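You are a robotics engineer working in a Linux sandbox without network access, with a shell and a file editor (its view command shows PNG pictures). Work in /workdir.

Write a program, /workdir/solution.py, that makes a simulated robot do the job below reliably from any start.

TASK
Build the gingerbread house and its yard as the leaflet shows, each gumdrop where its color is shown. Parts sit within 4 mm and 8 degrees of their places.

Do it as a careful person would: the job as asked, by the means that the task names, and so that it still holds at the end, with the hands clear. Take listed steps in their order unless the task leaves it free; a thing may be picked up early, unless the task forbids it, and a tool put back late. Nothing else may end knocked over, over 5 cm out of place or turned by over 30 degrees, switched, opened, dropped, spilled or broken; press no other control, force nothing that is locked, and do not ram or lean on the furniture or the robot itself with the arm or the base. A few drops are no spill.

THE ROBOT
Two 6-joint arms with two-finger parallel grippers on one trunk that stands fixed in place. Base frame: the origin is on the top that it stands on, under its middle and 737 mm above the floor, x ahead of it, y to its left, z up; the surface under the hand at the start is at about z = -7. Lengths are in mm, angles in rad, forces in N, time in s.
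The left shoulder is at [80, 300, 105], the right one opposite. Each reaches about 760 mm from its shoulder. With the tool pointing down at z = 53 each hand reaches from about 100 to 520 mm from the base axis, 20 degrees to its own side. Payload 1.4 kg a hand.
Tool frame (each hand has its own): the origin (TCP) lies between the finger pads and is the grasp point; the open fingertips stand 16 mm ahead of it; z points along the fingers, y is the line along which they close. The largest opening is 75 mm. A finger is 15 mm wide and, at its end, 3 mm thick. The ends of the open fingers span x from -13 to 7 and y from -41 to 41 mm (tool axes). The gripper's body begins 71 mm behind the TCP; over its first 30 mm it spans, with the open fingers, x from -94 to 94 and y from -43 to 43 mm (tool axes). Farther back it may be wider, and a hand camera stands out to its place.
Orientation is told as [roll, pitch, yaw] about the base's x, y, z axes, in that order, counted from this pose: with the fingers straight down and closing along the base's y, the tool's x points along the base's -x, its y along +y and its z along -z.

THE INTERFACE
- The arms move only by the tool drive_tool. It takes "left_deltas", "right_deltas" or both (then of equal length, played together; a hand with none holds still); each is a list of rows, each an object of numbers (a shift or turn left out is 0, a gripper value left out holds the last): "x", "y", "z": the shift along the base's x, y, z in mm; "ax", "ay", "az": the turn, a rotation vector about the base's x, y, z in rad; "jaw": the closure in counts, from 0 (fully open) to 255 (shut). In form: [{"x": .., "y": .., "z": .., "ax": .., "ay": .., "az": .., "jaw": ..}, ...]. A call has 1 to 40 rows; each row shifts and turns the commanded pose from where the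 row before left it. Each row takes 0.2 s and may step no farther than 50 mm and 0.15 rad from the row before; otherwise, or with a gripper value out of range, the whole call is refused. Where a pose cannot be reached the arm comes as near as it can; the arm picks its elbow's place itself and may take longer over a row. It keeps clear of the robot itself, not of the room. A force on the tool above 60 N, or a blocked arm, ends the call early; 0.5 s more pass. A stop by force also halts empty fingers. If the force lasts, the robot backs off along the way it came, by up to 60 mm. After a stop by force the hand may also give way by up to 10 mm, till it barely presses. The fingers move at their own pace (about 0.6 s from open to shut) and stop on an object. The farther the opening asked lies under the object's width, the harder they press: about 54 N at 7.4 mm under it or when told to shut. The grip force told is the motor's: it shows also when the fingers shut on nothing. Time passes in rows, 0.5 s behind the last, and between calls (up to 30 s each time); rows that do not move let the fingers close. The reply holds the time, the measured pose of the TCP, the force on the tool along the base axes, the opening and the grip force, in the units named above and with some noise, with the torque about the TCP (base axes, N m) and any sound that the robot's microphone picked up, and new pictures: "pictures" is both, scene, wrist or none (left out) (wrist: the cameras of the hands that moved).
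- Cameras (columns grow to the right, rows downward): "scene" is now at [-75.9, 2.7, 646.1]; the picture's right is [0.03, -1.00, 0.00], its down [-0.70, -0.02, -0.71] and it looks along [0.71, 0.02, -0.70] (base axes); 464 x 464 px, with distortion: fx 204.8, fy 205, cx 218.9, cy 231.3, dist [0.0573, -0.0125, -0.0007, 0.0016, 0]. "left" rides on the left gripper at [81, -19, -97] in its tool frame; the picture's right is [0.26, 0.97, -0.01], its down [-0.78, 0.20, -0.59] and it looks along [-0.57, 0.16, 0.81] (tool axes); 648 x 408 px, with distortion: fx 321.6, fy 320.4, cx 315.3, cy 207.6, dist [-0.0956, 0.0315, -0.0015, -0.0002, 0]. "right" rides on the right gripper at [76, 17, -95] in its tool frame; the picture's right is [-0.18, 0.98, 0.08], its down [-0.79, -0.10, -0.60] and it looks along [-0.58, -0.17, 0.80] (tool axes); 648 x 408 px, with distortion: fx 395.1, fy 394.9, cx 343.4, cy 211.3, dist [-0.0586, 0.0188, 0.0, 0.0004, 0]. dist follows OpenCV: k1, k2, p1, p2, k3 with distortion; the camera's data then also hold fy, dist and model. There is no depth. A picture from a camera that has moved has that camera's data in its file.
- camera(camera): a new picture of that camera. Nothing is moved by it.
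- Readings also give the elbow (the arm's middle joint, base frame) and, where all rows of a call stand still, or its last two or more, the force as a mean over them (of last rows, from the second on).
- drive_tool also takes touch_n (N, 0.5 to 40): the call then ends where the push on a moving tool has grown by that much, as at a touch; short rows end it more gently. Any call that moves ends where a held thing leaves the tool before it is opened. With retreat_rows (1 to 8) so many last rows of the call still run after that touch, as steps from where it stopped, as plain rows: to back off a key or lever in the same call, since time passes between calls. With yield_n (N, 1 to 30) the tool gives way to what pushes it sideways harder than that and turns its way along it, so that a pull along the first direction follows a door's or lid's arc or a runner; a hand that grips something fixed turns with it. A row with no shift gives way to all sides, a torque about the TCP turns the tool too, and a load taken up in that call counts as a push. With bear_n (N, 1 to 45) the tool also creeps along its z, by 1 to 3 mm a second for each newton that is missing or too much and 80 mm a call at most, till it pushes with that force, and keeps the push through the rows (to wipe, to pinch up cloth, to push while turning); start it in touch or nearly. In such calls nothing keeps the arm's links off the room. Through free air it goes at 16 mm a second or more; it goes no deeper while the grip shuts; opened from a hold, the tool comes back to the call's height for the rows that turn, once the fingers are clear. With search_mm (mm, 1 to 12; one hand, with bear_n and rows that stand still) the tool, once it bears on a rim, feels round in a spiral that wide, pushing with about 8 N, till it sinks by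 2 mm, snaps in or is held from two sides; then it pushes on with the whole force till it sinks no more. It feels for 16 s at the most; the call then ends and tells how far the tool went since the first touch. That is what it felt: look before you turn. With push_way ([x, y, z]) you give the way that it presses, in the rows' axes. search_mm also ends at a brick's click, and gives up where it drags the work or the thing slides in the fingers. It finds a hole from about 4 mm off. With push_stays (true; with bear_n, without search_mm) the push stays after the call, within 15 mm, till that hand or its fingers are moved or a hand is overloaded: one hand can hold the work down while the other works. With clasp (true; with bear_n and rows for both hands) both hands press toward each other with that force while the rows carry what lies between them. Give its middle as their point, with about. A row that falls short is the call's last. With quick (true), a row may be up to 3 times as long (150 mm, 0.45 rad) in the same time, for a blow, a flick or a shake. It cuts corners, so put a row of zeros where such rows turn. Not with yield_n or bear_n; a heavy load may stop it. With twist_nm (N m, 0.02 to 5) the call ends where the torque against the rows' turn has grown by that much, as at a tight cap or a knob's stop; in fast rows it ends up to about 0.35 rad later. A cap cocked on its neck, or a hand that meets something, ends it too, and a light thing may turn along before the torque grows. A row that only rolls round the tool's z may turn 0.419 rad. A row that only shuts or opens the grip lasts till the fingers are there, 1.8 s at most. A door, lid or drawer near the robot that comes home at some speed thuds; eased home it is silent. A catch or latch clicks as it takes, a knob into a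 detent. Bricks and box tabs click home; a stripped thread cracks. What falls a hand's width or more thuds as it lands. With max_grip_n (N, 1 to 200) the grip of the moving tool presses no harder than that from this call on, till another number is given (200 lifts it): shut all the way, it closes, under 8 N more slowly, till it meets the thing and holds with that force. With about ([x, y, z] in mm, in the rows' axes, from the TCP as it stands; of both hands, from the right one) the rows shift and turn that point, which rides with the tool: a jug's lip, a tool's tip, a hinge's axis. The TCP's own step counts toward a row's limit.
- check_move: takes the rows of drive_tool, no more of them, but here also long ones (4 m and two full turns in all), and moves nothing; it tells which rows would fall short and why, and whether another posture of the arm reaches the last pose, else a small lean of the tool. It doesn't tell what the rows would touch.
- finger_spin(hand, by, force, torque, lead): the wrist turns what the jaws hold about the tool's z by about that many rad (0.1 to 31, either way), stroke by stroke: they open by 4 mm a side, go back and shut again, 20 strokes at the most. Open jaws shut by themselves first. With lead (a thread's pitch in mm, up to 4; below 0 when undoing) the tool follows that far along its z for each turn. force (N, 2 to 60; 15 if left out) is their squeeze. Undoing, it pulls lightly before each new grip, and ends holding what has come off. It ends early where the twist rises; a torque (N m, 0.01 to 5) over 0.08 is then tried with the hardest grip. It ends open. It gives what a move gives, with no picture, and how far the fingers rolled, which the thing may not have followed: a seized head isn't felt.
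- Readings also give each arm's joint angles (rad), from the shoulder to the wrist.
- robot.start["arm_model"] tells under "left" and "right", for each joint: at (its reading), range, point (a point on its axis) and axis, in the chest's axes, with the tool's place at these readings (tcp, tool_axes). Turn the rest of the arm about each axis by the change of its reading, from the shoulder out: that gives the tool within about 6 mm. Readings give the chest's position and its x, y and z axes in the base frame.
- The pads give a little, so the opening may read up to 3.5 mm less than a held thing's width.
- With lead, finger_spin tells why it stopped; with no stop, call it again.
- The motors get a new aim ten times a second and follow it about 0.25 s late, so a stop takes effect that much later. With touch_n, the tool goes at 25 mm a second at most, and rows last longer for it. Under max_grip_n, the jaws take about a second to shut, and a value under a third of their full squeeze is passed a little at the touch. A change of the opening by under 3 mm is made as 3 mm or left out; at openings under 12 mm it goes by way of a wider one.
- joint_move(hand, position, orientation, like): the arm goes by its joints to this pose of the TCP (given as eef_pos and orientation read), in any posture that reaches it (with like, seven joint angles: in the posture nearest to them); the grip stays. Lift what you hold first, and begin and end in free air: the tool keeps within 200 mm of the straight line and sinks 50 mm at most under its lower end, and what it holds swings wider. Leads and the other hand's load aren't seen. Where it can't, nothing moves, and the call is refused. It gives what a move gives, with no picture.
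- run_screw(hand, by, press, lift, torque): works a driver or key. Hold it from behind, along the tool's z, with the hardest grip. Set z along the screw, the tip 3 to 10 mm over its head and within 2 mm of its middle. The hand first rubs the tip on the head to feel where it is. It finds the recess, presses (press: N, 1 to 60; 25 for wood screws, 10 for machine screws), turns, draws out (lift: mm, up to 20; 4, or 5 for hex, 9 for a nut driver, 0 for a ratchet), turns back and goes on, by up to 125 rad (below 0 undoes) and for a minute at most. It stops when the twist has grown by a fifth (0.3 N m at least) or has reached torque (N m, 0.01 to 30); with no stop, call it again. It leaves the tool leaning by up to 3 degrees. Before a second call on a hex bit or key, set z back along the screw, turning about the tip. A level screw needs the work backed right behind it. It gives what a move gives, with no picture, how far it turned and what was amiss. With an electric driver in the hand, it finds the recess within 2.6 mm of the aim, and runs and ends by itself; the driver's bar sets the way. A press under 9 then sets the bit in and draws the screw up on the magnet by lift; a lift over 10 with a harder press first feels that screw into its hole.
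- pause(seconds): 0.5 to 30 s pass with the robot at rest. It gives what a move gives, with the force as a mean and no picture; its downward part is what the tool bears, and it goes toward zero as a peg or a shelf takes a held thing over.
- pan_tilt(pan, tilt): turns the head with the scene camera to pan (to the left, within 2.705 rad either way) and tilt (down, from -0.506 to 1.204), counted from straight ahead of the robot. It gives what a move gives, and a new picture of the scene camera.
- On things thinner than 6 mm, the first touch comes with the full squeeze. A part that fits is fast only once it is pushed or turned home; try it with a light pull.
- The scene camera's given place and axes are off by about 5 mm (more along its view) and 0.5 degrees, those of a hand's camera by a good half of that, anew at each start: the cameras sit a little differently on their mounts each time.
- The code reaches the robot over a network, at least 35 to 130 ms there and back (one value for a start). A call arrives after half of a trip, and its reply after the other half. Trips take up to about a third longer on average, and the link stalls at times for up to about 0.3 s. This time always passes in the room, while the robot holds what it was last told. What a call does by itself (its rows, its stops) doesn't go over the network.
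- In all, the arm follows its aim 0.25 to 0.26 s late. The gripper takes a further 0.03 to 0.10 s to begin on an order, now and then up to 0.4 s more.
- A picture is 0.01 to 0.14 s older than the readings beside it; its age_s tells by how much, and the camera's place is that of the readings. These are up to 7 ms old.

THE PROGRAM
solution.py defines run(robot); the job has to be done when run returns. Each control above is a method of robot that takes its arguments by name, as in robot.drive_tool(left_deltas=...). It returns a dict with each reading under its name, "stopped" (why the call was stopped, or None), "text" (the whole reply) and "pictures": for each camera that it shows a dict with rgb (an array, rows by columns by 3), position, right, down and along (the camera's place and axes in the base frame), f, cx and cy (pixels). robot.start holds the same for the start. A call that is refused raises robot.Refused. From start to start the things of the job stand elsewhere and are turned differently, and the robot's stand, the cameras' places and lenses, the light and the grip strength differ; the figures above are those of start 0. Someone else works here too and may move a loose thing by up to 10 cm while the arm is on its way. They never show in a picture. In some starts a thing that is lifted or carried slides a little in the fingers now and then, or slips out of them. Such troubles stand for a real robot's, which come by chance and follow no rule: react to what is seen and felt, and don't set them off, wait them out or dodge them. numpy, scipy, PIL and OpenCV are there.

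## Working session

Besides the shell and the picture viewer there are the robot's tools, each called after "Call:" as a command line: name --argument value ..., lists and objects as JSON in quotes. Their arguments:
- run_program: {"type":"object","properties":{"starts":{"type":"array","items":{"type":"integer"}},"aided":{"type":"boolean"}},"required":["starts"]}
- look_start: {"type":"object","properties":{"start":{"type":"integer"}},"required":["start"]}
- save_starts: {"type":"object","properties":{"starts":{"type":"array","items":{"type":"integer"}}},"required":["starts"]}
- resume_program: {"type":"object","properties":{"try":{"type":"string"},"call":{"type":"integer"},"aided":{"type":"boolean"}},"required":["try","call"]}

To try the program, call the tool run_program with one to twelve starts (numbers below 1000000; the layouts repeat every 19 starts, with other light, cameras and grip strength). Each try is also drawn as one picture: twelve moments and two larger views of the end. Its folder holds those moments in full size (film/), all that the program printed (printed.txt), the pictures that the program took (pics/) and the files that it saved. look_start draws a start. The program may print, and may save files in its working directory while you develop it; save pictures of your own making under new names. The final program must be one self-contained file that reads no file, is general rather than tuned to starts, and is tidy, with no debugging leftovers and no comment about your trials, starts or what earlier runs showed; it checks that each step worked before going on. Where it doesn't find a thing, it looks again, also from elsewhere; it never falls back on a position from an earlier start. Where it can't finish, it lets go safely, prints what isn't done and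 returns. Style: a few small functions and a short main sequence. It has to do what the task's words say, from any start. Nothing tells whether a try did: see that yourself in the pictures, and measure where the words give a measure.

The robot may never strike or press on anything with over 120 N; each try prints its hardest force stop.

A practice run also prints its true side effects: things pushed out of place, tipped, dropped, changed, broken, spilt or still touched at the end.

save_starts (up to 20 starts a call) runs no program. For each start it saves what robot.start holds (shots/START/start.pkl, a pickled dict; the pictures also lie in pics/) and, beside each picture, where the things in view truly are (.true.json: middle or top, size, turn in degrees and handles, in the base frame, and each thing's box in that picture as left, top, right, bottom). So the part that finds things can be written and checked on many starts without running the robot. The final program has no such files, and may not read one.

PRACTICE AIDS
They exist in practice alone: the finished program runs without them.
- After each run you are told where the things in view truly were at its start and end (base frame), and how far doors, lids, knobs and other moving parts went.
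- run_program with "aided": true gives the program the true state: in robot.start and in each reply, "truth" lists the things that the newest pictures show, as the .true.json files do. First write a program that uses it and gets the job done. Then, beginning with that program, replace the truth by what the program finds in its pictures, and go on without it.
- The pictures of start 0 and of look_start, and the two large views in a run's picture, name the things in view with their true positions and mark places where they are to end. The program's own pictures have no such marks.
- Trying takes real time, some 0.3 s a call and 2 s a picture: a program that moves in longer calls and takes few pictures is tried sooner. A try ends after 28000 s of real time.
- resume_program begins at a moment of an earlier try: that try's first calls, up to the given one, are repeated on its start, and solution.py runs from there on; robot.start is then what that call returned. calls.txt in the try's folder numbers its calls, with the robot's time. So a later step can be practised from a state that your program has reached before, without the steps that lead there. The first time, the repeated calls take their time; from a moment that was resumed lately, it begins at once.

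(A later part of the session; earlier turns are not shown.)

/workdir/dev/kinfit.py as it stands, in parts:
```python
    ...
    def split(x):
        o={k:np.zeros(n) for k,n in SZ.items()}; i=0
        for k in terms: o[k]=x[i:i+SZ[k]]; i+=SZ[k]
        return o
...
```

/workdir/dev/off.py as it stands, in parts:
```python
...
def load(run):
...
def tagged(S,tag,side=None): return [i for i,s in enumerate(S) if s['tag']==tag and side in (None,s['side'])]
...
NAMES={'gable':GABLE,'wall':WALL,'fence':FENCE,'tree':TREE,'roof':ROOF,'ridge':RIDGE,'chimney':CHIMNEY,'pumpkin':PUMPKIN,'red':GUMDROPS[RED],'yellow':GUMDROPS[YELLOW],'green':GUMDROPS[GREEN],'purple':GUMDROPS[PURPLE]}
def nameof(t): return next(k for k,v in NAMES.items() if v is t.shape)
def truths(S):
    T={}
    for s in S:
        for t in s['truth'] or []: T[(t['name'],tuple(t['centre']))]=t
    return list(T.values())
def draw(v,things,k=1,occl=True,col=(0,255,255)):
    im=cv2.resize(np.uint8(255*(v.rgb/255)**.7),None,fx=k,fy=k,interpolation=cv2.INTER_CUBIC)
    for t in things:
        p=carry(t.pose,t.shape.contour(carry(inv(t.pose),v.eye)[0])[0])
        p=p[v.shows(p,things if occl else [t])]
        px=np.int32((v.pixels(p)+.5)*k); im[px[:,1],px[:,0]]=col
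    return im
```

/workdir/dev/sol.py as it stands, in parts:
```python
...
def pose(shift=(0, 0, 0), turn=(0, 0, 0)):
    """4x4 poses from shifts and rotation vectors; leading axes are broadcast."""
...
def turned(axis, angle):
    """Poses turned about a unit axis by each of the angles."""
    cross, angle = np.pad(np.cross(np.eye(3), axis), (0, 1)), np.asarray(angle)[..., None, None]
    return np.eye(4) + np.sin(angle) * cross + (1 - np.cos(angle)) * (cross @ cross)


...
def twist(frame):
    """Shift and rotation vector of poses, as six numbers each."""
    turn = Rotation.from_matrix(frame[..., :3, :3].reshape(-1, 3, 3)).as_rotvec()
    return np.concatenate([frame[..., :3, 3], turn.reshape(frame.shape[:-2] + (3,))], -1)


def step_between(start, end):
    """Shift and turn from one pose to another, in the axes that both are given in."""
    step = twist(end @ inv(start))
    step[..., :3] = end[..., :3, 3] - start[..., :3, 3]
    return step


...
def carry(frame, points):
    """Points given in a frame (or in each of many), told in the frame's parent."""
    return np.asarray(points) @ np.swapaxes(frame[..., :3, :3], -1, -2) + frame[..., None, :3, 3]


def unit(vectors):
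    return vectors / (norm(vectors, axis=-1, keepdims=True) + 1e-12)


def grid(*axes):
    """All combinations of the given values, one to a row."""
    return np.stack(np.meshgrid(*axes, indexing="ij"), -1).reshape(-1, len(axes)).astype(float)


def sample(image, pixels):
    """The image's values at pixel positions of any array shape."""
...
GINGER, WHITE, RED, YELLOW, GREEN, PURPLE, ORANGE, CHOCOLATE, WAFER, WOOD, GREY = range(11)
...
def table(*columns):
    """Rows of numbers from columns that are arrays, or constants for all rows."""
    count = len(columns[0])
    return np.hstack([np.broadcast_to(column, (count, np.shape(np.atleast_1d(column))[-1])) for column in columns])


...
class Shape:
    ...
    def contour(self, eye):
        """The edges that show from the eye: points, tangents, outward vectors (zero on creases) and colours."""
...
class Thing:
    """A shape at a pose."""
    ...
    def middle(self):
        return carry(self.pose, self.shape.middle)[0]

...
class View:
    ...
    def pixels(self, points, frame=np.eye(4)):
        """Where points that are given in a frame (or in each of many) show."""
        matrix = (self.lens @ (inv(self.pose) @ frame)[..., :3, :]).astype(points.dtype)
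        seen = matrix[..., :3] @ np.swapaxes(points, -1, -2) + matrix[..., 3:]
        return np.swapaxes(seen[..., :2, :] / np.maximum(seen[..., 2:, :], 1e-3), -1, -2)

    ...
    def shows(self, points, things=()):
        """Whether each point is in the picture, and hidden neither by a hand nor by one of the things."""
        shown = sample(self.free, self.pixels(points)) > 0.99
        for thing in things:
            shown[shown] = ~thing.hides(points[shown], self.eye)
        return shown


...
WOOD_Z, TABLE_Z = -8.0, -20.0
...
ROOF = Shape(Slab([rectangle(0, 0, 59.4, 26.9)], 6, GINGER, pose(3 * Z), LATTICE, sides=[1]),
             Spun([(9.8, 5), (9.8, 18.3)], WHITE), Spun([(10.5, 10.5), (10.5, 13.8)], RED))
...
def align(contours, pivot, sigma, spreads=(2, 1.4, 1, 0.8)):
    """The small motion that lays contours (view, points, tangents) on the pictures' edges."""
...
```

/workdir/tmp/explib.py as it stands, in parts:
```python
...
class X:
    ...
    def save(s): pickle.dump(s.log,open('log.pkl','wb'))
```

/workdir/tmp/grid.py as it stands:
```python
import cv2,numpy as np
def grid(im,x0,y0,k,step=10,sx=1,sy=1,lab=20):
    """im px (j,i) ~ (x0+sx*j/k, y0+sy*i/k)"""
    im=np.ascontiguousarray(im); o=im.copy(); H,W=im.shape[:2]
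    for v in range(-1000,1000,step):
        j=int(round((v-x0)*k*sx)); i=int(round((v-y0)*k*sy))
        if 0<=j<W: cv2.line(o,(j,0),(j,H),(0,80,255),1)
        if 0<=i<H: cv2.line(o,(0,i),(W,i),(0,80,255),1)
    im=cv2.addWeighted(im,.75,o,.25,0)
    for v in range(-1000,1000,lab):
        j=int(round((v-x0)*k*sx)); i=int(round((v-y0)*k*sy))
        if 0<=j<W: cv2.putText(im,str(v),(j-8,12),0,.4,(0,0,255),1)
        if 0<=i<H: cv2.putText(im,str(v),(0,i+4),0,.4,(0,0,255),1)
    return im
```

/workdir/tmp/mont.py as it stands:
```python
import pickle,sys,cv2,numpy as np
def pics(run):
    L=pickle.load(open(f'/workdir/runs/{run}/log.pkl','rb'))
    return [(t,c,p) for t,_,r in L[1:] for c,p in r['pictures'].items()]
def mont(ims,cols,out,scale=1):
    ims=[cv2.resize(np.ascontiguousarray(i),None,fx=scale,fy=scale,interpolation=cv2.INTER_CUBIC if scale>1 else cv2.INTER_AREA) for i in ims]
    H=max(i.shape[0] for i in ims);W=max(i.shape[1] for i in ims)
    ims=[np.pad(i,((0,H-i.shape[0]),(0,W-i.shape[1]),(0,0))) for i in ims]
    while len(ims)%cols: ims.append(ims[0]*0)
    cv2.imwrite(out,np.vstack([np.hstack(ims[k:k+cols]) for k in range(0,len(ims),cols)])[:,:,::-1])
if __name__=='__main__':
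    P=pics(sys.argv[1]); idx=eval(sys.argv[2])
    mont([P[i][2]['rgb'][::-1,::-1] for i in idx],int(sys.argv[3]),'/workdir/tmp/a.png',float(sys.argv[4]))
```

```bash
cd /workdir && cat >> dev/off.py <<'E'
def base2world(B):
    a=B.arms[0]; C=inv(pose(a.shared[:3],a.shared[3:6])@a.given_base)
    bs=[inv(x.base@inv(x.shoulder)) for x in B.arms]
    return pose(np.mean([b[:3,3] for b in bs],0),Z*np.mean([np.arctan2(b[1,0],b[0,0]) for b in bs]))
def truething(t,B,dz=0):
    C=base2world(B); k=B.arms[0].per_mm
    name=next(n for n in NAMES if n in t['name'].split()); sh=NAMES[name]
    c=carry(inv(C),[t['centre']])[0]*k+dz*Z; yaw=np.radians(t['yaw'])-twist(C)[5]-(np.pi/2 if name in('gable','wall','fence','tree') else 0)
    return Thing(sh,pose(c,yaw*Z)@turned(X,np.radians(t['tilt']))@pose(-sh.middle))
def truethings(B,S):
    T=[t for t in truths(S) if any(n in t['name'].split() for n in NAMES)]
    dz=WOOD_Z-np.median([truething(t,B).pose[2,3] for t in T if t['size'][1]<7])
    return [truething(t,B,dz) for t in T]
E
cat > tmp/t1.py <<'E'
import sys,time; sys.path.insert(0,'dev')
from off import *
def ref(t,views,things,sigma):
    for sp in ((3,2,1.4),(1.4,1,.8)):
        C=[]
        for v in views:
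            p,tg,o,c=t.shape.contour(carry(inv(t.pose),v.eye)[0]); p=carry(t.pose,p); k=v.shows(p,things); C.append((v,p[k],tg[k]@t.pose[:3,:3].T))
        f=align(C,pose(t.middle),sigma,sp); t.pose=f.motion@t.pose
    return f
ALL={}
for st in (0,22,6,9,36,8):
    B,S,V=load(f'013_start{st}')
    views=[V(i) for i in tagged(S,'survey')]
    T=truethings(B,S); out=[]
    for t in T:
        p0=t.pose; f=ref(t,views,T,[2,2,1,.005,.005,.03]); out.append(f"{nameof(t)} {step_between(p0,t.pose)[:2].round(1)} z{t.pose[2,3]:.1f} q{f.quality:.2f}")
    if st in (0,22): print(st,'; '.join(out))
    ALL[st]=[(nameof(t),t.pose) for t in T]
    if st==22: mont([draw(views[i],T,1.5) for i in (0,3,10,15)],2,'tmp/m.png')
pickle.dump(ALL,open('tmp/true13.pkl','wb'))
E
OMP_NUM_THREADS=1 python3 tmp/t1.py
```

```text
0 gable [-3.8 -2.8] z-8.1 q0.67; wall [-3.6 -2.4] z-8.1 q0.66; fence [-3.  -2.4] z-7.7 q0.66; tree [-2.9 -2.7] z-7.7 q0.65; roof [-3.8  0.3] z0.2 q0.47; gable [-3.2 -3.3] z-8.1 q0.66; wall [ 0.3 -3.5] z-12.4 q0.48; fence [-2.9 -3.1] z-8.1 q0.68; tree [-3.4 -2. ] z-8.2 q0.64; roof [-2.9 -0.4] z-0.2 q0.49; ridge [-1.7 -2.4] z0.6 q0.33; chimney [-5.1 -2.1] z-7.8 q0.54; red [-0.7 -1.6] z-19.8 q0.36; green [-3.6 -1.7] z-8.6 q0.44; yellow [-1.2  0.9] z-11.6 q0.29; purple [-4.3 -1.3] z-8.4 q0.51; pumpkin [0.1 0.3] z-19.3 q0.35
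22 gable [-0.7 -1.9] z-7.0 q0.32; wall [ 2.5 -4.1] z-6.8 q0.51; fence [-0.4 -1.3] z-6.2 q0.38; tree [ 2.2 -1.7] z-9.2 q0.36; roof [-1.7 -4.8] z0.7 q0.69; gable [ 1.6 -5.2] z-7.2 q0.46; wall [ 2.4 -4.3] z-6.3 q0.53; fence [ 1.  -0.1] z-7.5 q0.42; tree [ 1.1 -0.5] z-9.0 q0.29; roof [-1.3 -4.4] z0.3 q0.61; ridge [-0.3  0.3] z0.9 q0.53; chimney [-1. -1.] z-8.1 q0.24; red [-2.1 -1.9] z-8.0 q0.45; green [ 0.8 -0.7] z-11.3 q0.46; yellow [-1.9 -4.4] z-7.9 q0.48; purple [ 0.1 -2.9] z-8.4 q0.31; pumpkin [-2.2 -2.9] z-8.1 q0.52
```

View /workdir/tmp/m.png

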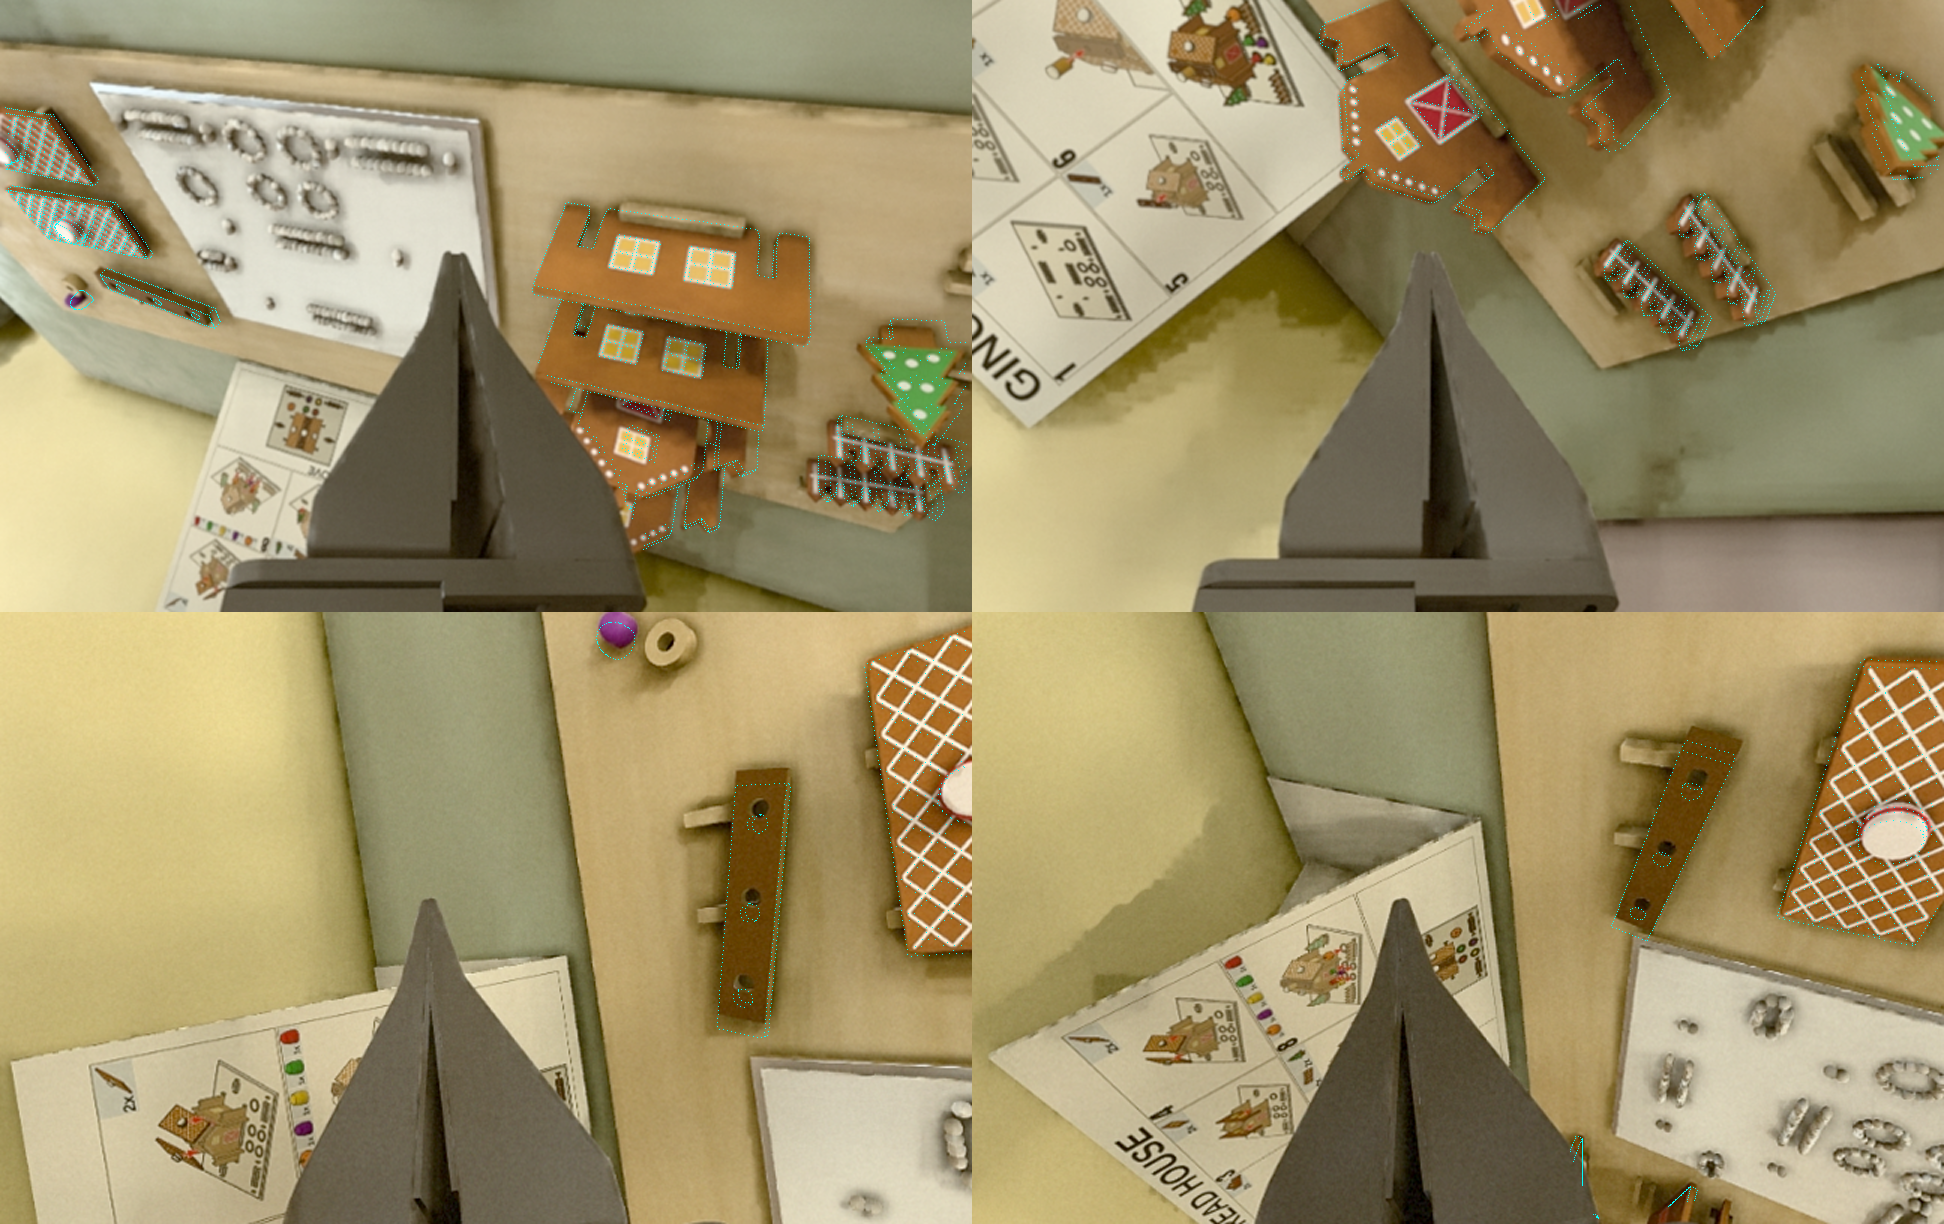

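```bash
cd /workdir && cat > tmp/t1.py <<'E'
import sys,time; sys.path.insert(0,'dev')
from off import *
def cont(t,views,things):
    C=[]
    for v in views:
        p,tg,o,c=t.shape.contour(carry(inv(t.pose),v.eye)[0]); p=carry(t.pose,p); k=v.shows(p,things); C.append((v,p[k],tg[k]@t.pose[:3,:3].T))
    return C
def ref(t,views,things,sigma):
    for sp in ((3,2,1.4),(1.4,1,.8)):
        f=align(cont(t,views,things),pose(t.middle),sigma,sp); t.pose=f.motion@t.pose
    return f
ALL={}
for st in (0,22,6,9,36,8):
    B,S,V=load(f'013_start{st}')
    views=[V(i) for i in tagged(S,'survey')]
    T=truethings(B,S); out=[]
    own=lambda t:[v for v in views if (v.arm.side=='left')==(t.middle[1]>60)]
    for side in (0,1):
      TT=[t for t in T if (t.middle[1]>60)==side]
      for it in range(5):
        f=align([c for t in TT for c in cont(t,own(t),T)],pose(np.mean([t.middle for t in TT],0)),[5,5,.1,1e-4,1e-4,.003],(5,3,2,1))
        for t in TT: t.pose=f.motion@t.pose
    for t in T:
        p0=t.pose; f=ref(t,own(t),T,[2,2,1,.005,.005,.03]); out.append(f"{nameof(t)} {step_between(p0,t.pose)[:2].round(1)} z{t.pose[2,3]:.1f} q{f.quality:.2f}")
    if st in (0,22,6): print(st,'; '.join(out))
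    ALL[st]=[(nameof(t),t.pose) for t in T]
pickle.dump(ALL,open('tmp/true13.pkl','wb'))
E
OMP_NUM_THREADS=1 python3 tmp/t1.py
cat > tmp/t2.py <<'E'
import sys,time; sys.path.insert(0,'dev')
from off import *
ALL=pickle.load(open('tmp/true13.pkl','rb'))
CN='GINGER WHITE RED YELLOW GREEN PURPLE ORANGE CHOC WAFER WOOD TABLE door pane treegreen'.split()
D=[]
for st in ALL:
    B,S,V=load(f'013_start{st}'); T=[Thing(NAMES[n],p) for n,p in ALL[st]]
    for side in ('left','right'):
        W=[]
        for i in tagged(S,'cake',side)[2:]:
            v=V(i); p=grid(np.arange(-100,100,10),np.arange(-120,120,10),[0]); p=p[v.shows(p)]
            W.append(np.median(sample(v.log,v.pixels(p)),0))
        W=np.array(W); w=np.median(W-W.mean(1,keepdims=True),0); print(st,side,w,(W-W.mean(1,keepdims=True)).std(0),np.exp(W.mean(1)).round())
        for i in tagged(S,'survey',side):
            v=V(i)
            for t in T:
                if (side=='left')!=(t.middle[1]>60) or t.pose[2,2]<.9: continue
                sk=t.shape.skin; p=carry(t.pose,sk[:,:3]); fac=(sk[:,3:6]@t.pose[:3,:3].T*unit(v.eye-p)).sum(1)
                k=(fac>.55); k[k]=v.shows(p[k],T); c=sk[k,7].astype(int)
                if nameof(t) in('gable','wall','tree'): c=np.where(c==RED,11,np.where(c==YELLOW,12,np.where(c==GREEN,13,c)))
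                D.append(np.c_[sample(v.log,v.pixels(p[k]))-w,c,c*0+st,c*0+(side=='right')])
            rng=np.random.default_rng(i)
            for c,p in ((9,rng.uniform((-115,140,-8),(180,410,-8),(600,3))*(1,1 if side=='left' else -1,1)),(10,np.r_[rng.uniform((-115,440,-20),(180,490,-20),(150,3)),rng.uniform((-170,0,-20),(-135,490,-20),(150,3))]*(1,1 if side=='left' else -1,1))):
                p=p[v.shows(p,T)]; D.append(table(sample(v.log,v.pixels(p))-w,c,st,side=='right'))
D=np.vstack(D); np.save('tmp/col.npy',D)
for c,n in enumerate(CN):
    d=D[D[:,3]==c]; f=np.c_[d[:,0]-d[:,1],d[:,1]-d[:,2],d[:,:3].max(1)]
    print(n,len(d),*np.percentile(f,[10,50,90],axis=0).T)
E
OMP_NUM_THREADS=1 python3 tmp/t2.py
```

```text
0 gable [-0.1  0.1] z-7.9 q0.71; wall [0.1 0.1] z-8.0 q0.66; fence [0.2 0.5] z-7.6 q0.67; tree [ 0.4 -0.2] z-7.5 q0.70; roof [-0.6  0.2] z0.2 q0.57; gable [ 0.7 -0.2] z-8.3 q0.71; wall [-0.3  0.3] z-7.8 q0.68; fence [0.2 0. ] z-7.9 q0.70; tree [-0.2  0.4] z-7.9 q0.68; roof [-0.1 -0.5] z2.0 q0.56; ridge [ 0.1 -0.2] z1.6 q0.58; chimney [ 0.3 -0.3] z-7.8 q0.58; red [-0.3  0.2] z-19.5 q0.62; green [0.2 0. ] z-7.7 q0.55; yellow [-0.8  0.4] z-11.2 q0.58; purple [0.6 0.1] z-7.3 q0.52; pumpkin [ 0.4 -0.9] z-19.1 q0.63
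22 gable [ 0.2 -0.6] z-6.1 q0.53; wall [-0.6  0. ] z-6.7 q0.52; fence [-0.3 -0.3] z-7.3 q0.51; tree [0.2 0.3] z-7.1 q0.57; roof [ 0.  -0.1] z0.8 q0.73; gable [0.  0.1] z-6.0 q0.53; wall [-0.5  0.3] z-6.0 q0.54; fence [-0.3 -0.3] z-6.2 q0.55; tree [-0.4  0.2] z-7.0 q0.53; roof [ 0.1 -0. ] z0.9 q0.71; ridge [-0.2 -0.2] z0.7 q0.67; chimney [-0.1 -0.1] z-7.8 q0.53; red [0.4 0.2] z-7.9 q0.49; green [0.1 0.6] z-11.2 q0.51; yellow [-0.4  0.1] z-7.9 q0.63; purple [0.1 0.1] z-7.4 q0.71; pumpkin [0.  0.3] z-8.1 q0.71
6 gable [ 0.8 -0.2] z-8.9 q0.54; wall [0.6 0.1] z-8.9 q0.50; fence [0.2 0.3] z-8.9 q0.55; tree [-1.   0.7] z-10.5 q0.48; roof [ 0.  -0.5] z2.2 q0.72; gable [ 1.3 -1. ] z-8.8 q0.54; wall [-0.1 -0.6] z-8.0 q0.50; fence [0.3 0.6] z-9.2 q0.56; tree [-0.   1.1] z-9.0 q0.49; roof [ 0.1 -0. ] z1.8 q0.74; ridge [-0.1  0. ] z2.3 q0.68; chimney [-0.3 -0.4] z-7.2 q0.51; red [-0.4 -1.1] z-10.5 q0.32; green [ 0.  -0.2] z-7.0 q0.65; yellow [ 1.5 -0.8] z-6.3 q0.57; purple [ 0.8 -0.1] z-6.2 q0.65; pumpkin [-0.5 -1. ] z-17.1 q0.45
0 left [ 0.13  0.   -0.13] [0. 0. 0.] [192. 175. 178. 181. 194. 188. 191.]
0 right [ 0.11  0.03 -0.14] [0.   0.   0.01] [143. 165. 164. 172. 142. 165. 149.]
22 left [ 0.04  0.03 -0.07] [0. 0. 0.] [208. 222. 187. 187. 214. 198. 223.]
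22 right [ 0.11  0.04 -0.15] [0.01 0.   0.01] [186. 186. 175. 197. 173.]
6 left [ 0.11  0.03 -0.15] [0. 0. 0.] [233. 213. 210. 227. 220. 203. 223.]
6 right [ 0.07  0.01 -0.09] [0. 0. 0.] [207. 209. 207. 212. 207. 214.]
9 left [ 0.08 -0.   -0.08] [0. 0. 0.] [167. 165. 166. 139. 191. 172. 158.]
9 right [ 0.12 -0.01 -0.11] [0. 0. 0.] [167. 155. 175. 179. 157. 153. 171.]
36 left [ 0.12  0.02 -0.15] [0. 0. 0.] [153. 155. 154. 145. 167. 187. 161.]
36 right [ 0.06  0.04 -0.1 ] [0.01 0.   0.  ] [164. 186. 178. 184. 182. 171.]
8 left [ 0.16  0.02 -0.17] [0. 0. 0.] [156. 156. 152. 153. 157. 143. 161.]
8 right [ 0.15  0.02 -0.17] [0.   0.   0.01] [174. 181. 181. 187. 161. 180. 161.]
GINGER 146003 [0.2  0.48 0.6 ] [0.2  0.82 1.35] [4.14 4.68 5.08]
WHITE 37632 [-0.01  0.13  0.31] [-0.04  0.09  0.49] [4.6  5.15 5.48]
RED 2477 [0.17 0.56 1.53] [0.34 0.6  1.09] [4.56 4.89 5.18]
YELLOW 2537 [0.03 0.12 0.17] [0.62 1.77 2.46] [4.7  5.12 5.36]
GREEN 2883 [-0.79 -0.6   0.04] [0.51 0.96 1.48] [4.34 4.77 5.34]
PURPLE 3688 [0.16 0.85 1.17] [-1.29 -1.02  0.3 ] [4.31 4.7  5.01]
ORANGE 2637 [0.24 0.54 0.6 ] [0.23 1.36 1.95] [4.76 5.15 5.41]
CHOC 13814 [0.16 0.45 0.52] [0.55 1.02 1.28] [4.04 4.26 4.71]
WAFER 192 [0.17 0.2  0.26] [0.29 0.62 1.11] [4.8  4.96 5.33]
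WOOD 22044 [0.1  0.15 0.25] [0.23 0.38 0.82] [4.39 4.95 5.3 ]
TABLE 8561 [-0.15 -0.11 -0.05] [0.07 0.16 0.3 ] [4.46 4.82 5.21]
door 3829 [0.66 1.27 1.64] [-0.05  0.19  0.41] [4.31 4.65 4.94]
pane 4161 [0.15 0.21 0.29] [0.38 0.81 1.57] [4.68 5.13 5.32]
treegreen 3007 [-0.89 -0.64 -0.16] [0.72 1.25 1.54] [4.28 4.52 4.92]
```

```bash
cd /workdir && cat > tmp/t3.py <<'E'
import sys,time; sys.path.insert(0,'dev')
from off import *
D=np.load('tmp/col.npy')
col=[(150,70,20),(255,255,255),(255,0,0),(255,255,0),(0,255,0),(200,0,255),(255,140,0),(0,120,255),(255,150,200),(200,190,130),(0,140,120),(255,0,120),(150,150,0),(0,160,0)]
ims=[]
for st in (0,22,6,9,36,8):
  for side in (0,1):
    im=np.zeros((480,360,3),np.uint8)
    for a in np.arange(-1,2.1,.5): im[:,min(359,int((a+1)*120))]=50
    for a in np.arange(-1.5,2.6,.5): im[min(479,int((2.5-a)*120))]=50
    im[300]=110; im[:,120]=110
    for c in (0,1,9,10,7,12,11,13,2,3,4,5,6,8):
        d=D[(D[:,3]==c)&(D[:,4]==st)&(D[:,5]==side)][::1]; d=d[::len(d)//3000+1]
        x=np.int32((d[:,0]-d[:,1]+1)*120).clip(0,359); y=np.int32((2.5-(d[:,1]-d[:,2]))*120).clip(0,479); im[y,x]=col[c]
    cv2.putText(im,f'{st} {side}',(5,20),0,.6,(255,255,255)); ims.append(im)
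mont(ims,6,'tmp/m.png',.9)
E
OMP_NUM_THREADS=1 python3 tmp/t3.py
```

```text
(no output)
```

View /workdir/tmp/m.png

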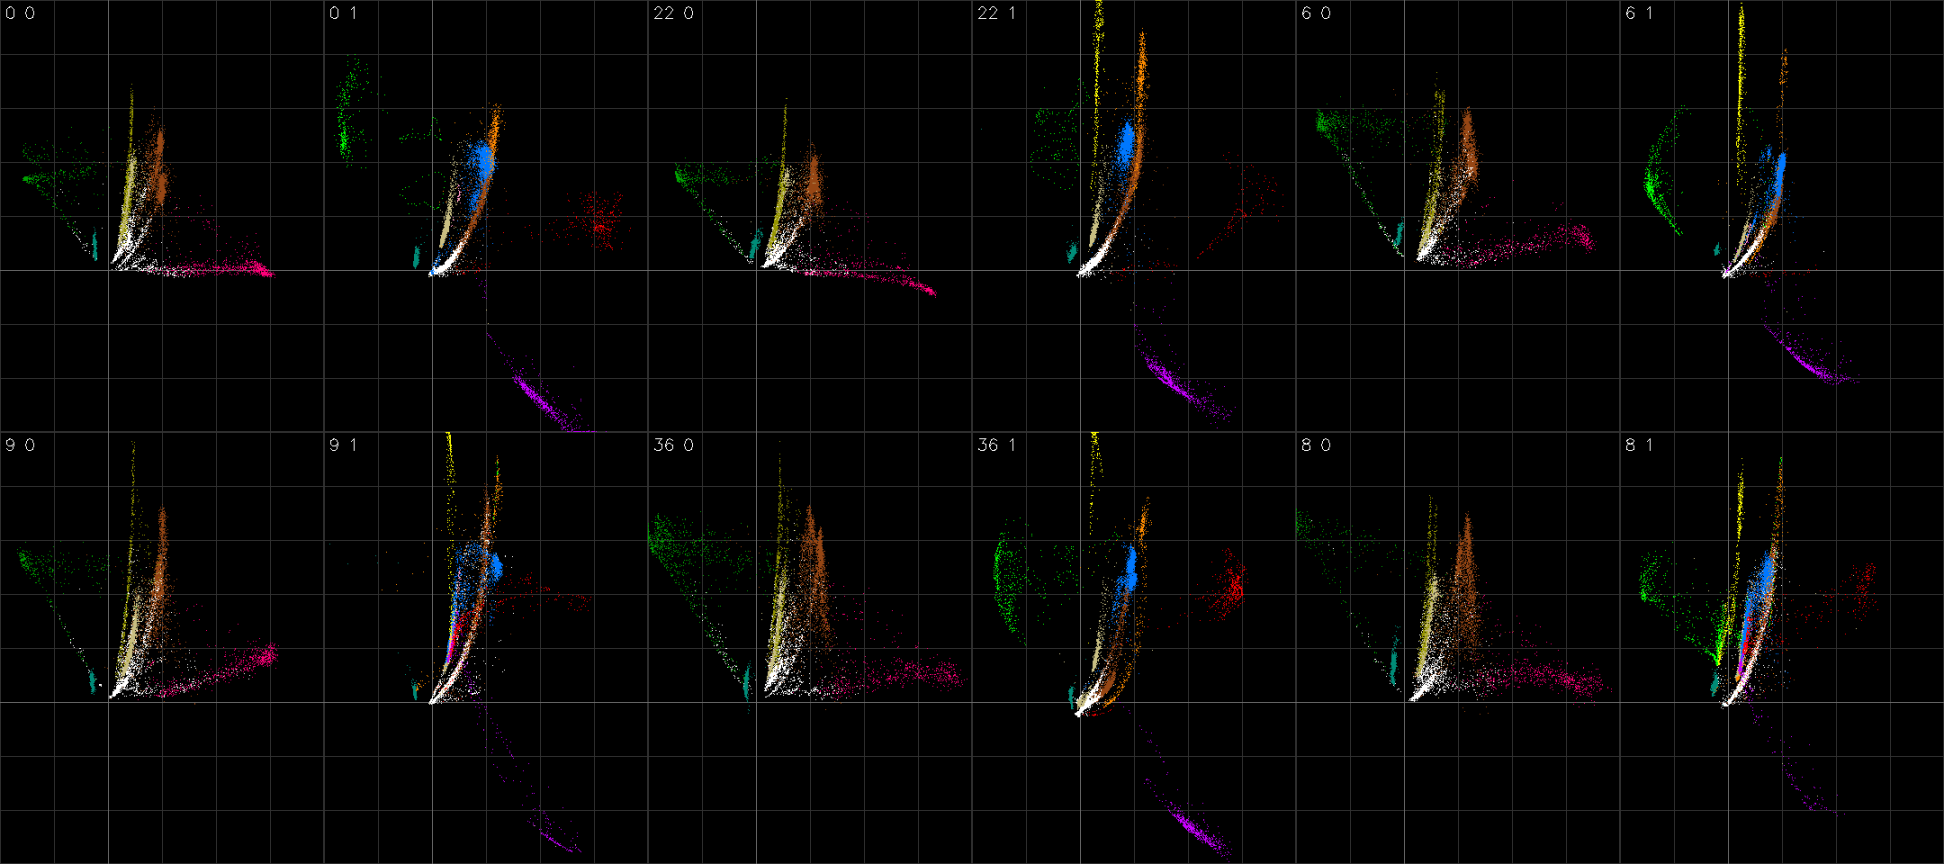

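```bash
cd /workdir && sed -e 's/x=np.int32((d\[:,0\]-d\[:,1\]+1)\*120)/d=np.exp(d[:,:3])\/70; x=np.int32((d[:,0]-d[:,1]+1)*120)/' tmp/t3.py > tmp/t3b.py && OMP_NUM_THREADS=1 python3 tmp/t3b.py; cat > tmp/t4.py <<'E'
import sys,time; sys.path.insert(0,'dev')
from off import *
ALL=pickle.load(open('tmp/true13.pkl','rb')); ims=[]
for st,ks in ((36,(0,3,5,6,7,8)),(8,(0,3,7)),(9,(3,6,7))):
    B,S,V=load(f'013_start{st}'); T=[Thing(NAMES[n],p) for n,p in ALL[st]]
    ii=tagged(S,'survey','right')
    ims+=[draw(V(ii[k]),[t for t in T if t.shape is not ROOF and st!=36]) for k in ks]
mont(ims,3,'tmp/a.png',.9)
E
OMP_NUM_THREADS=1 python3 tmp/t4.py
```

```text
(no output)
```

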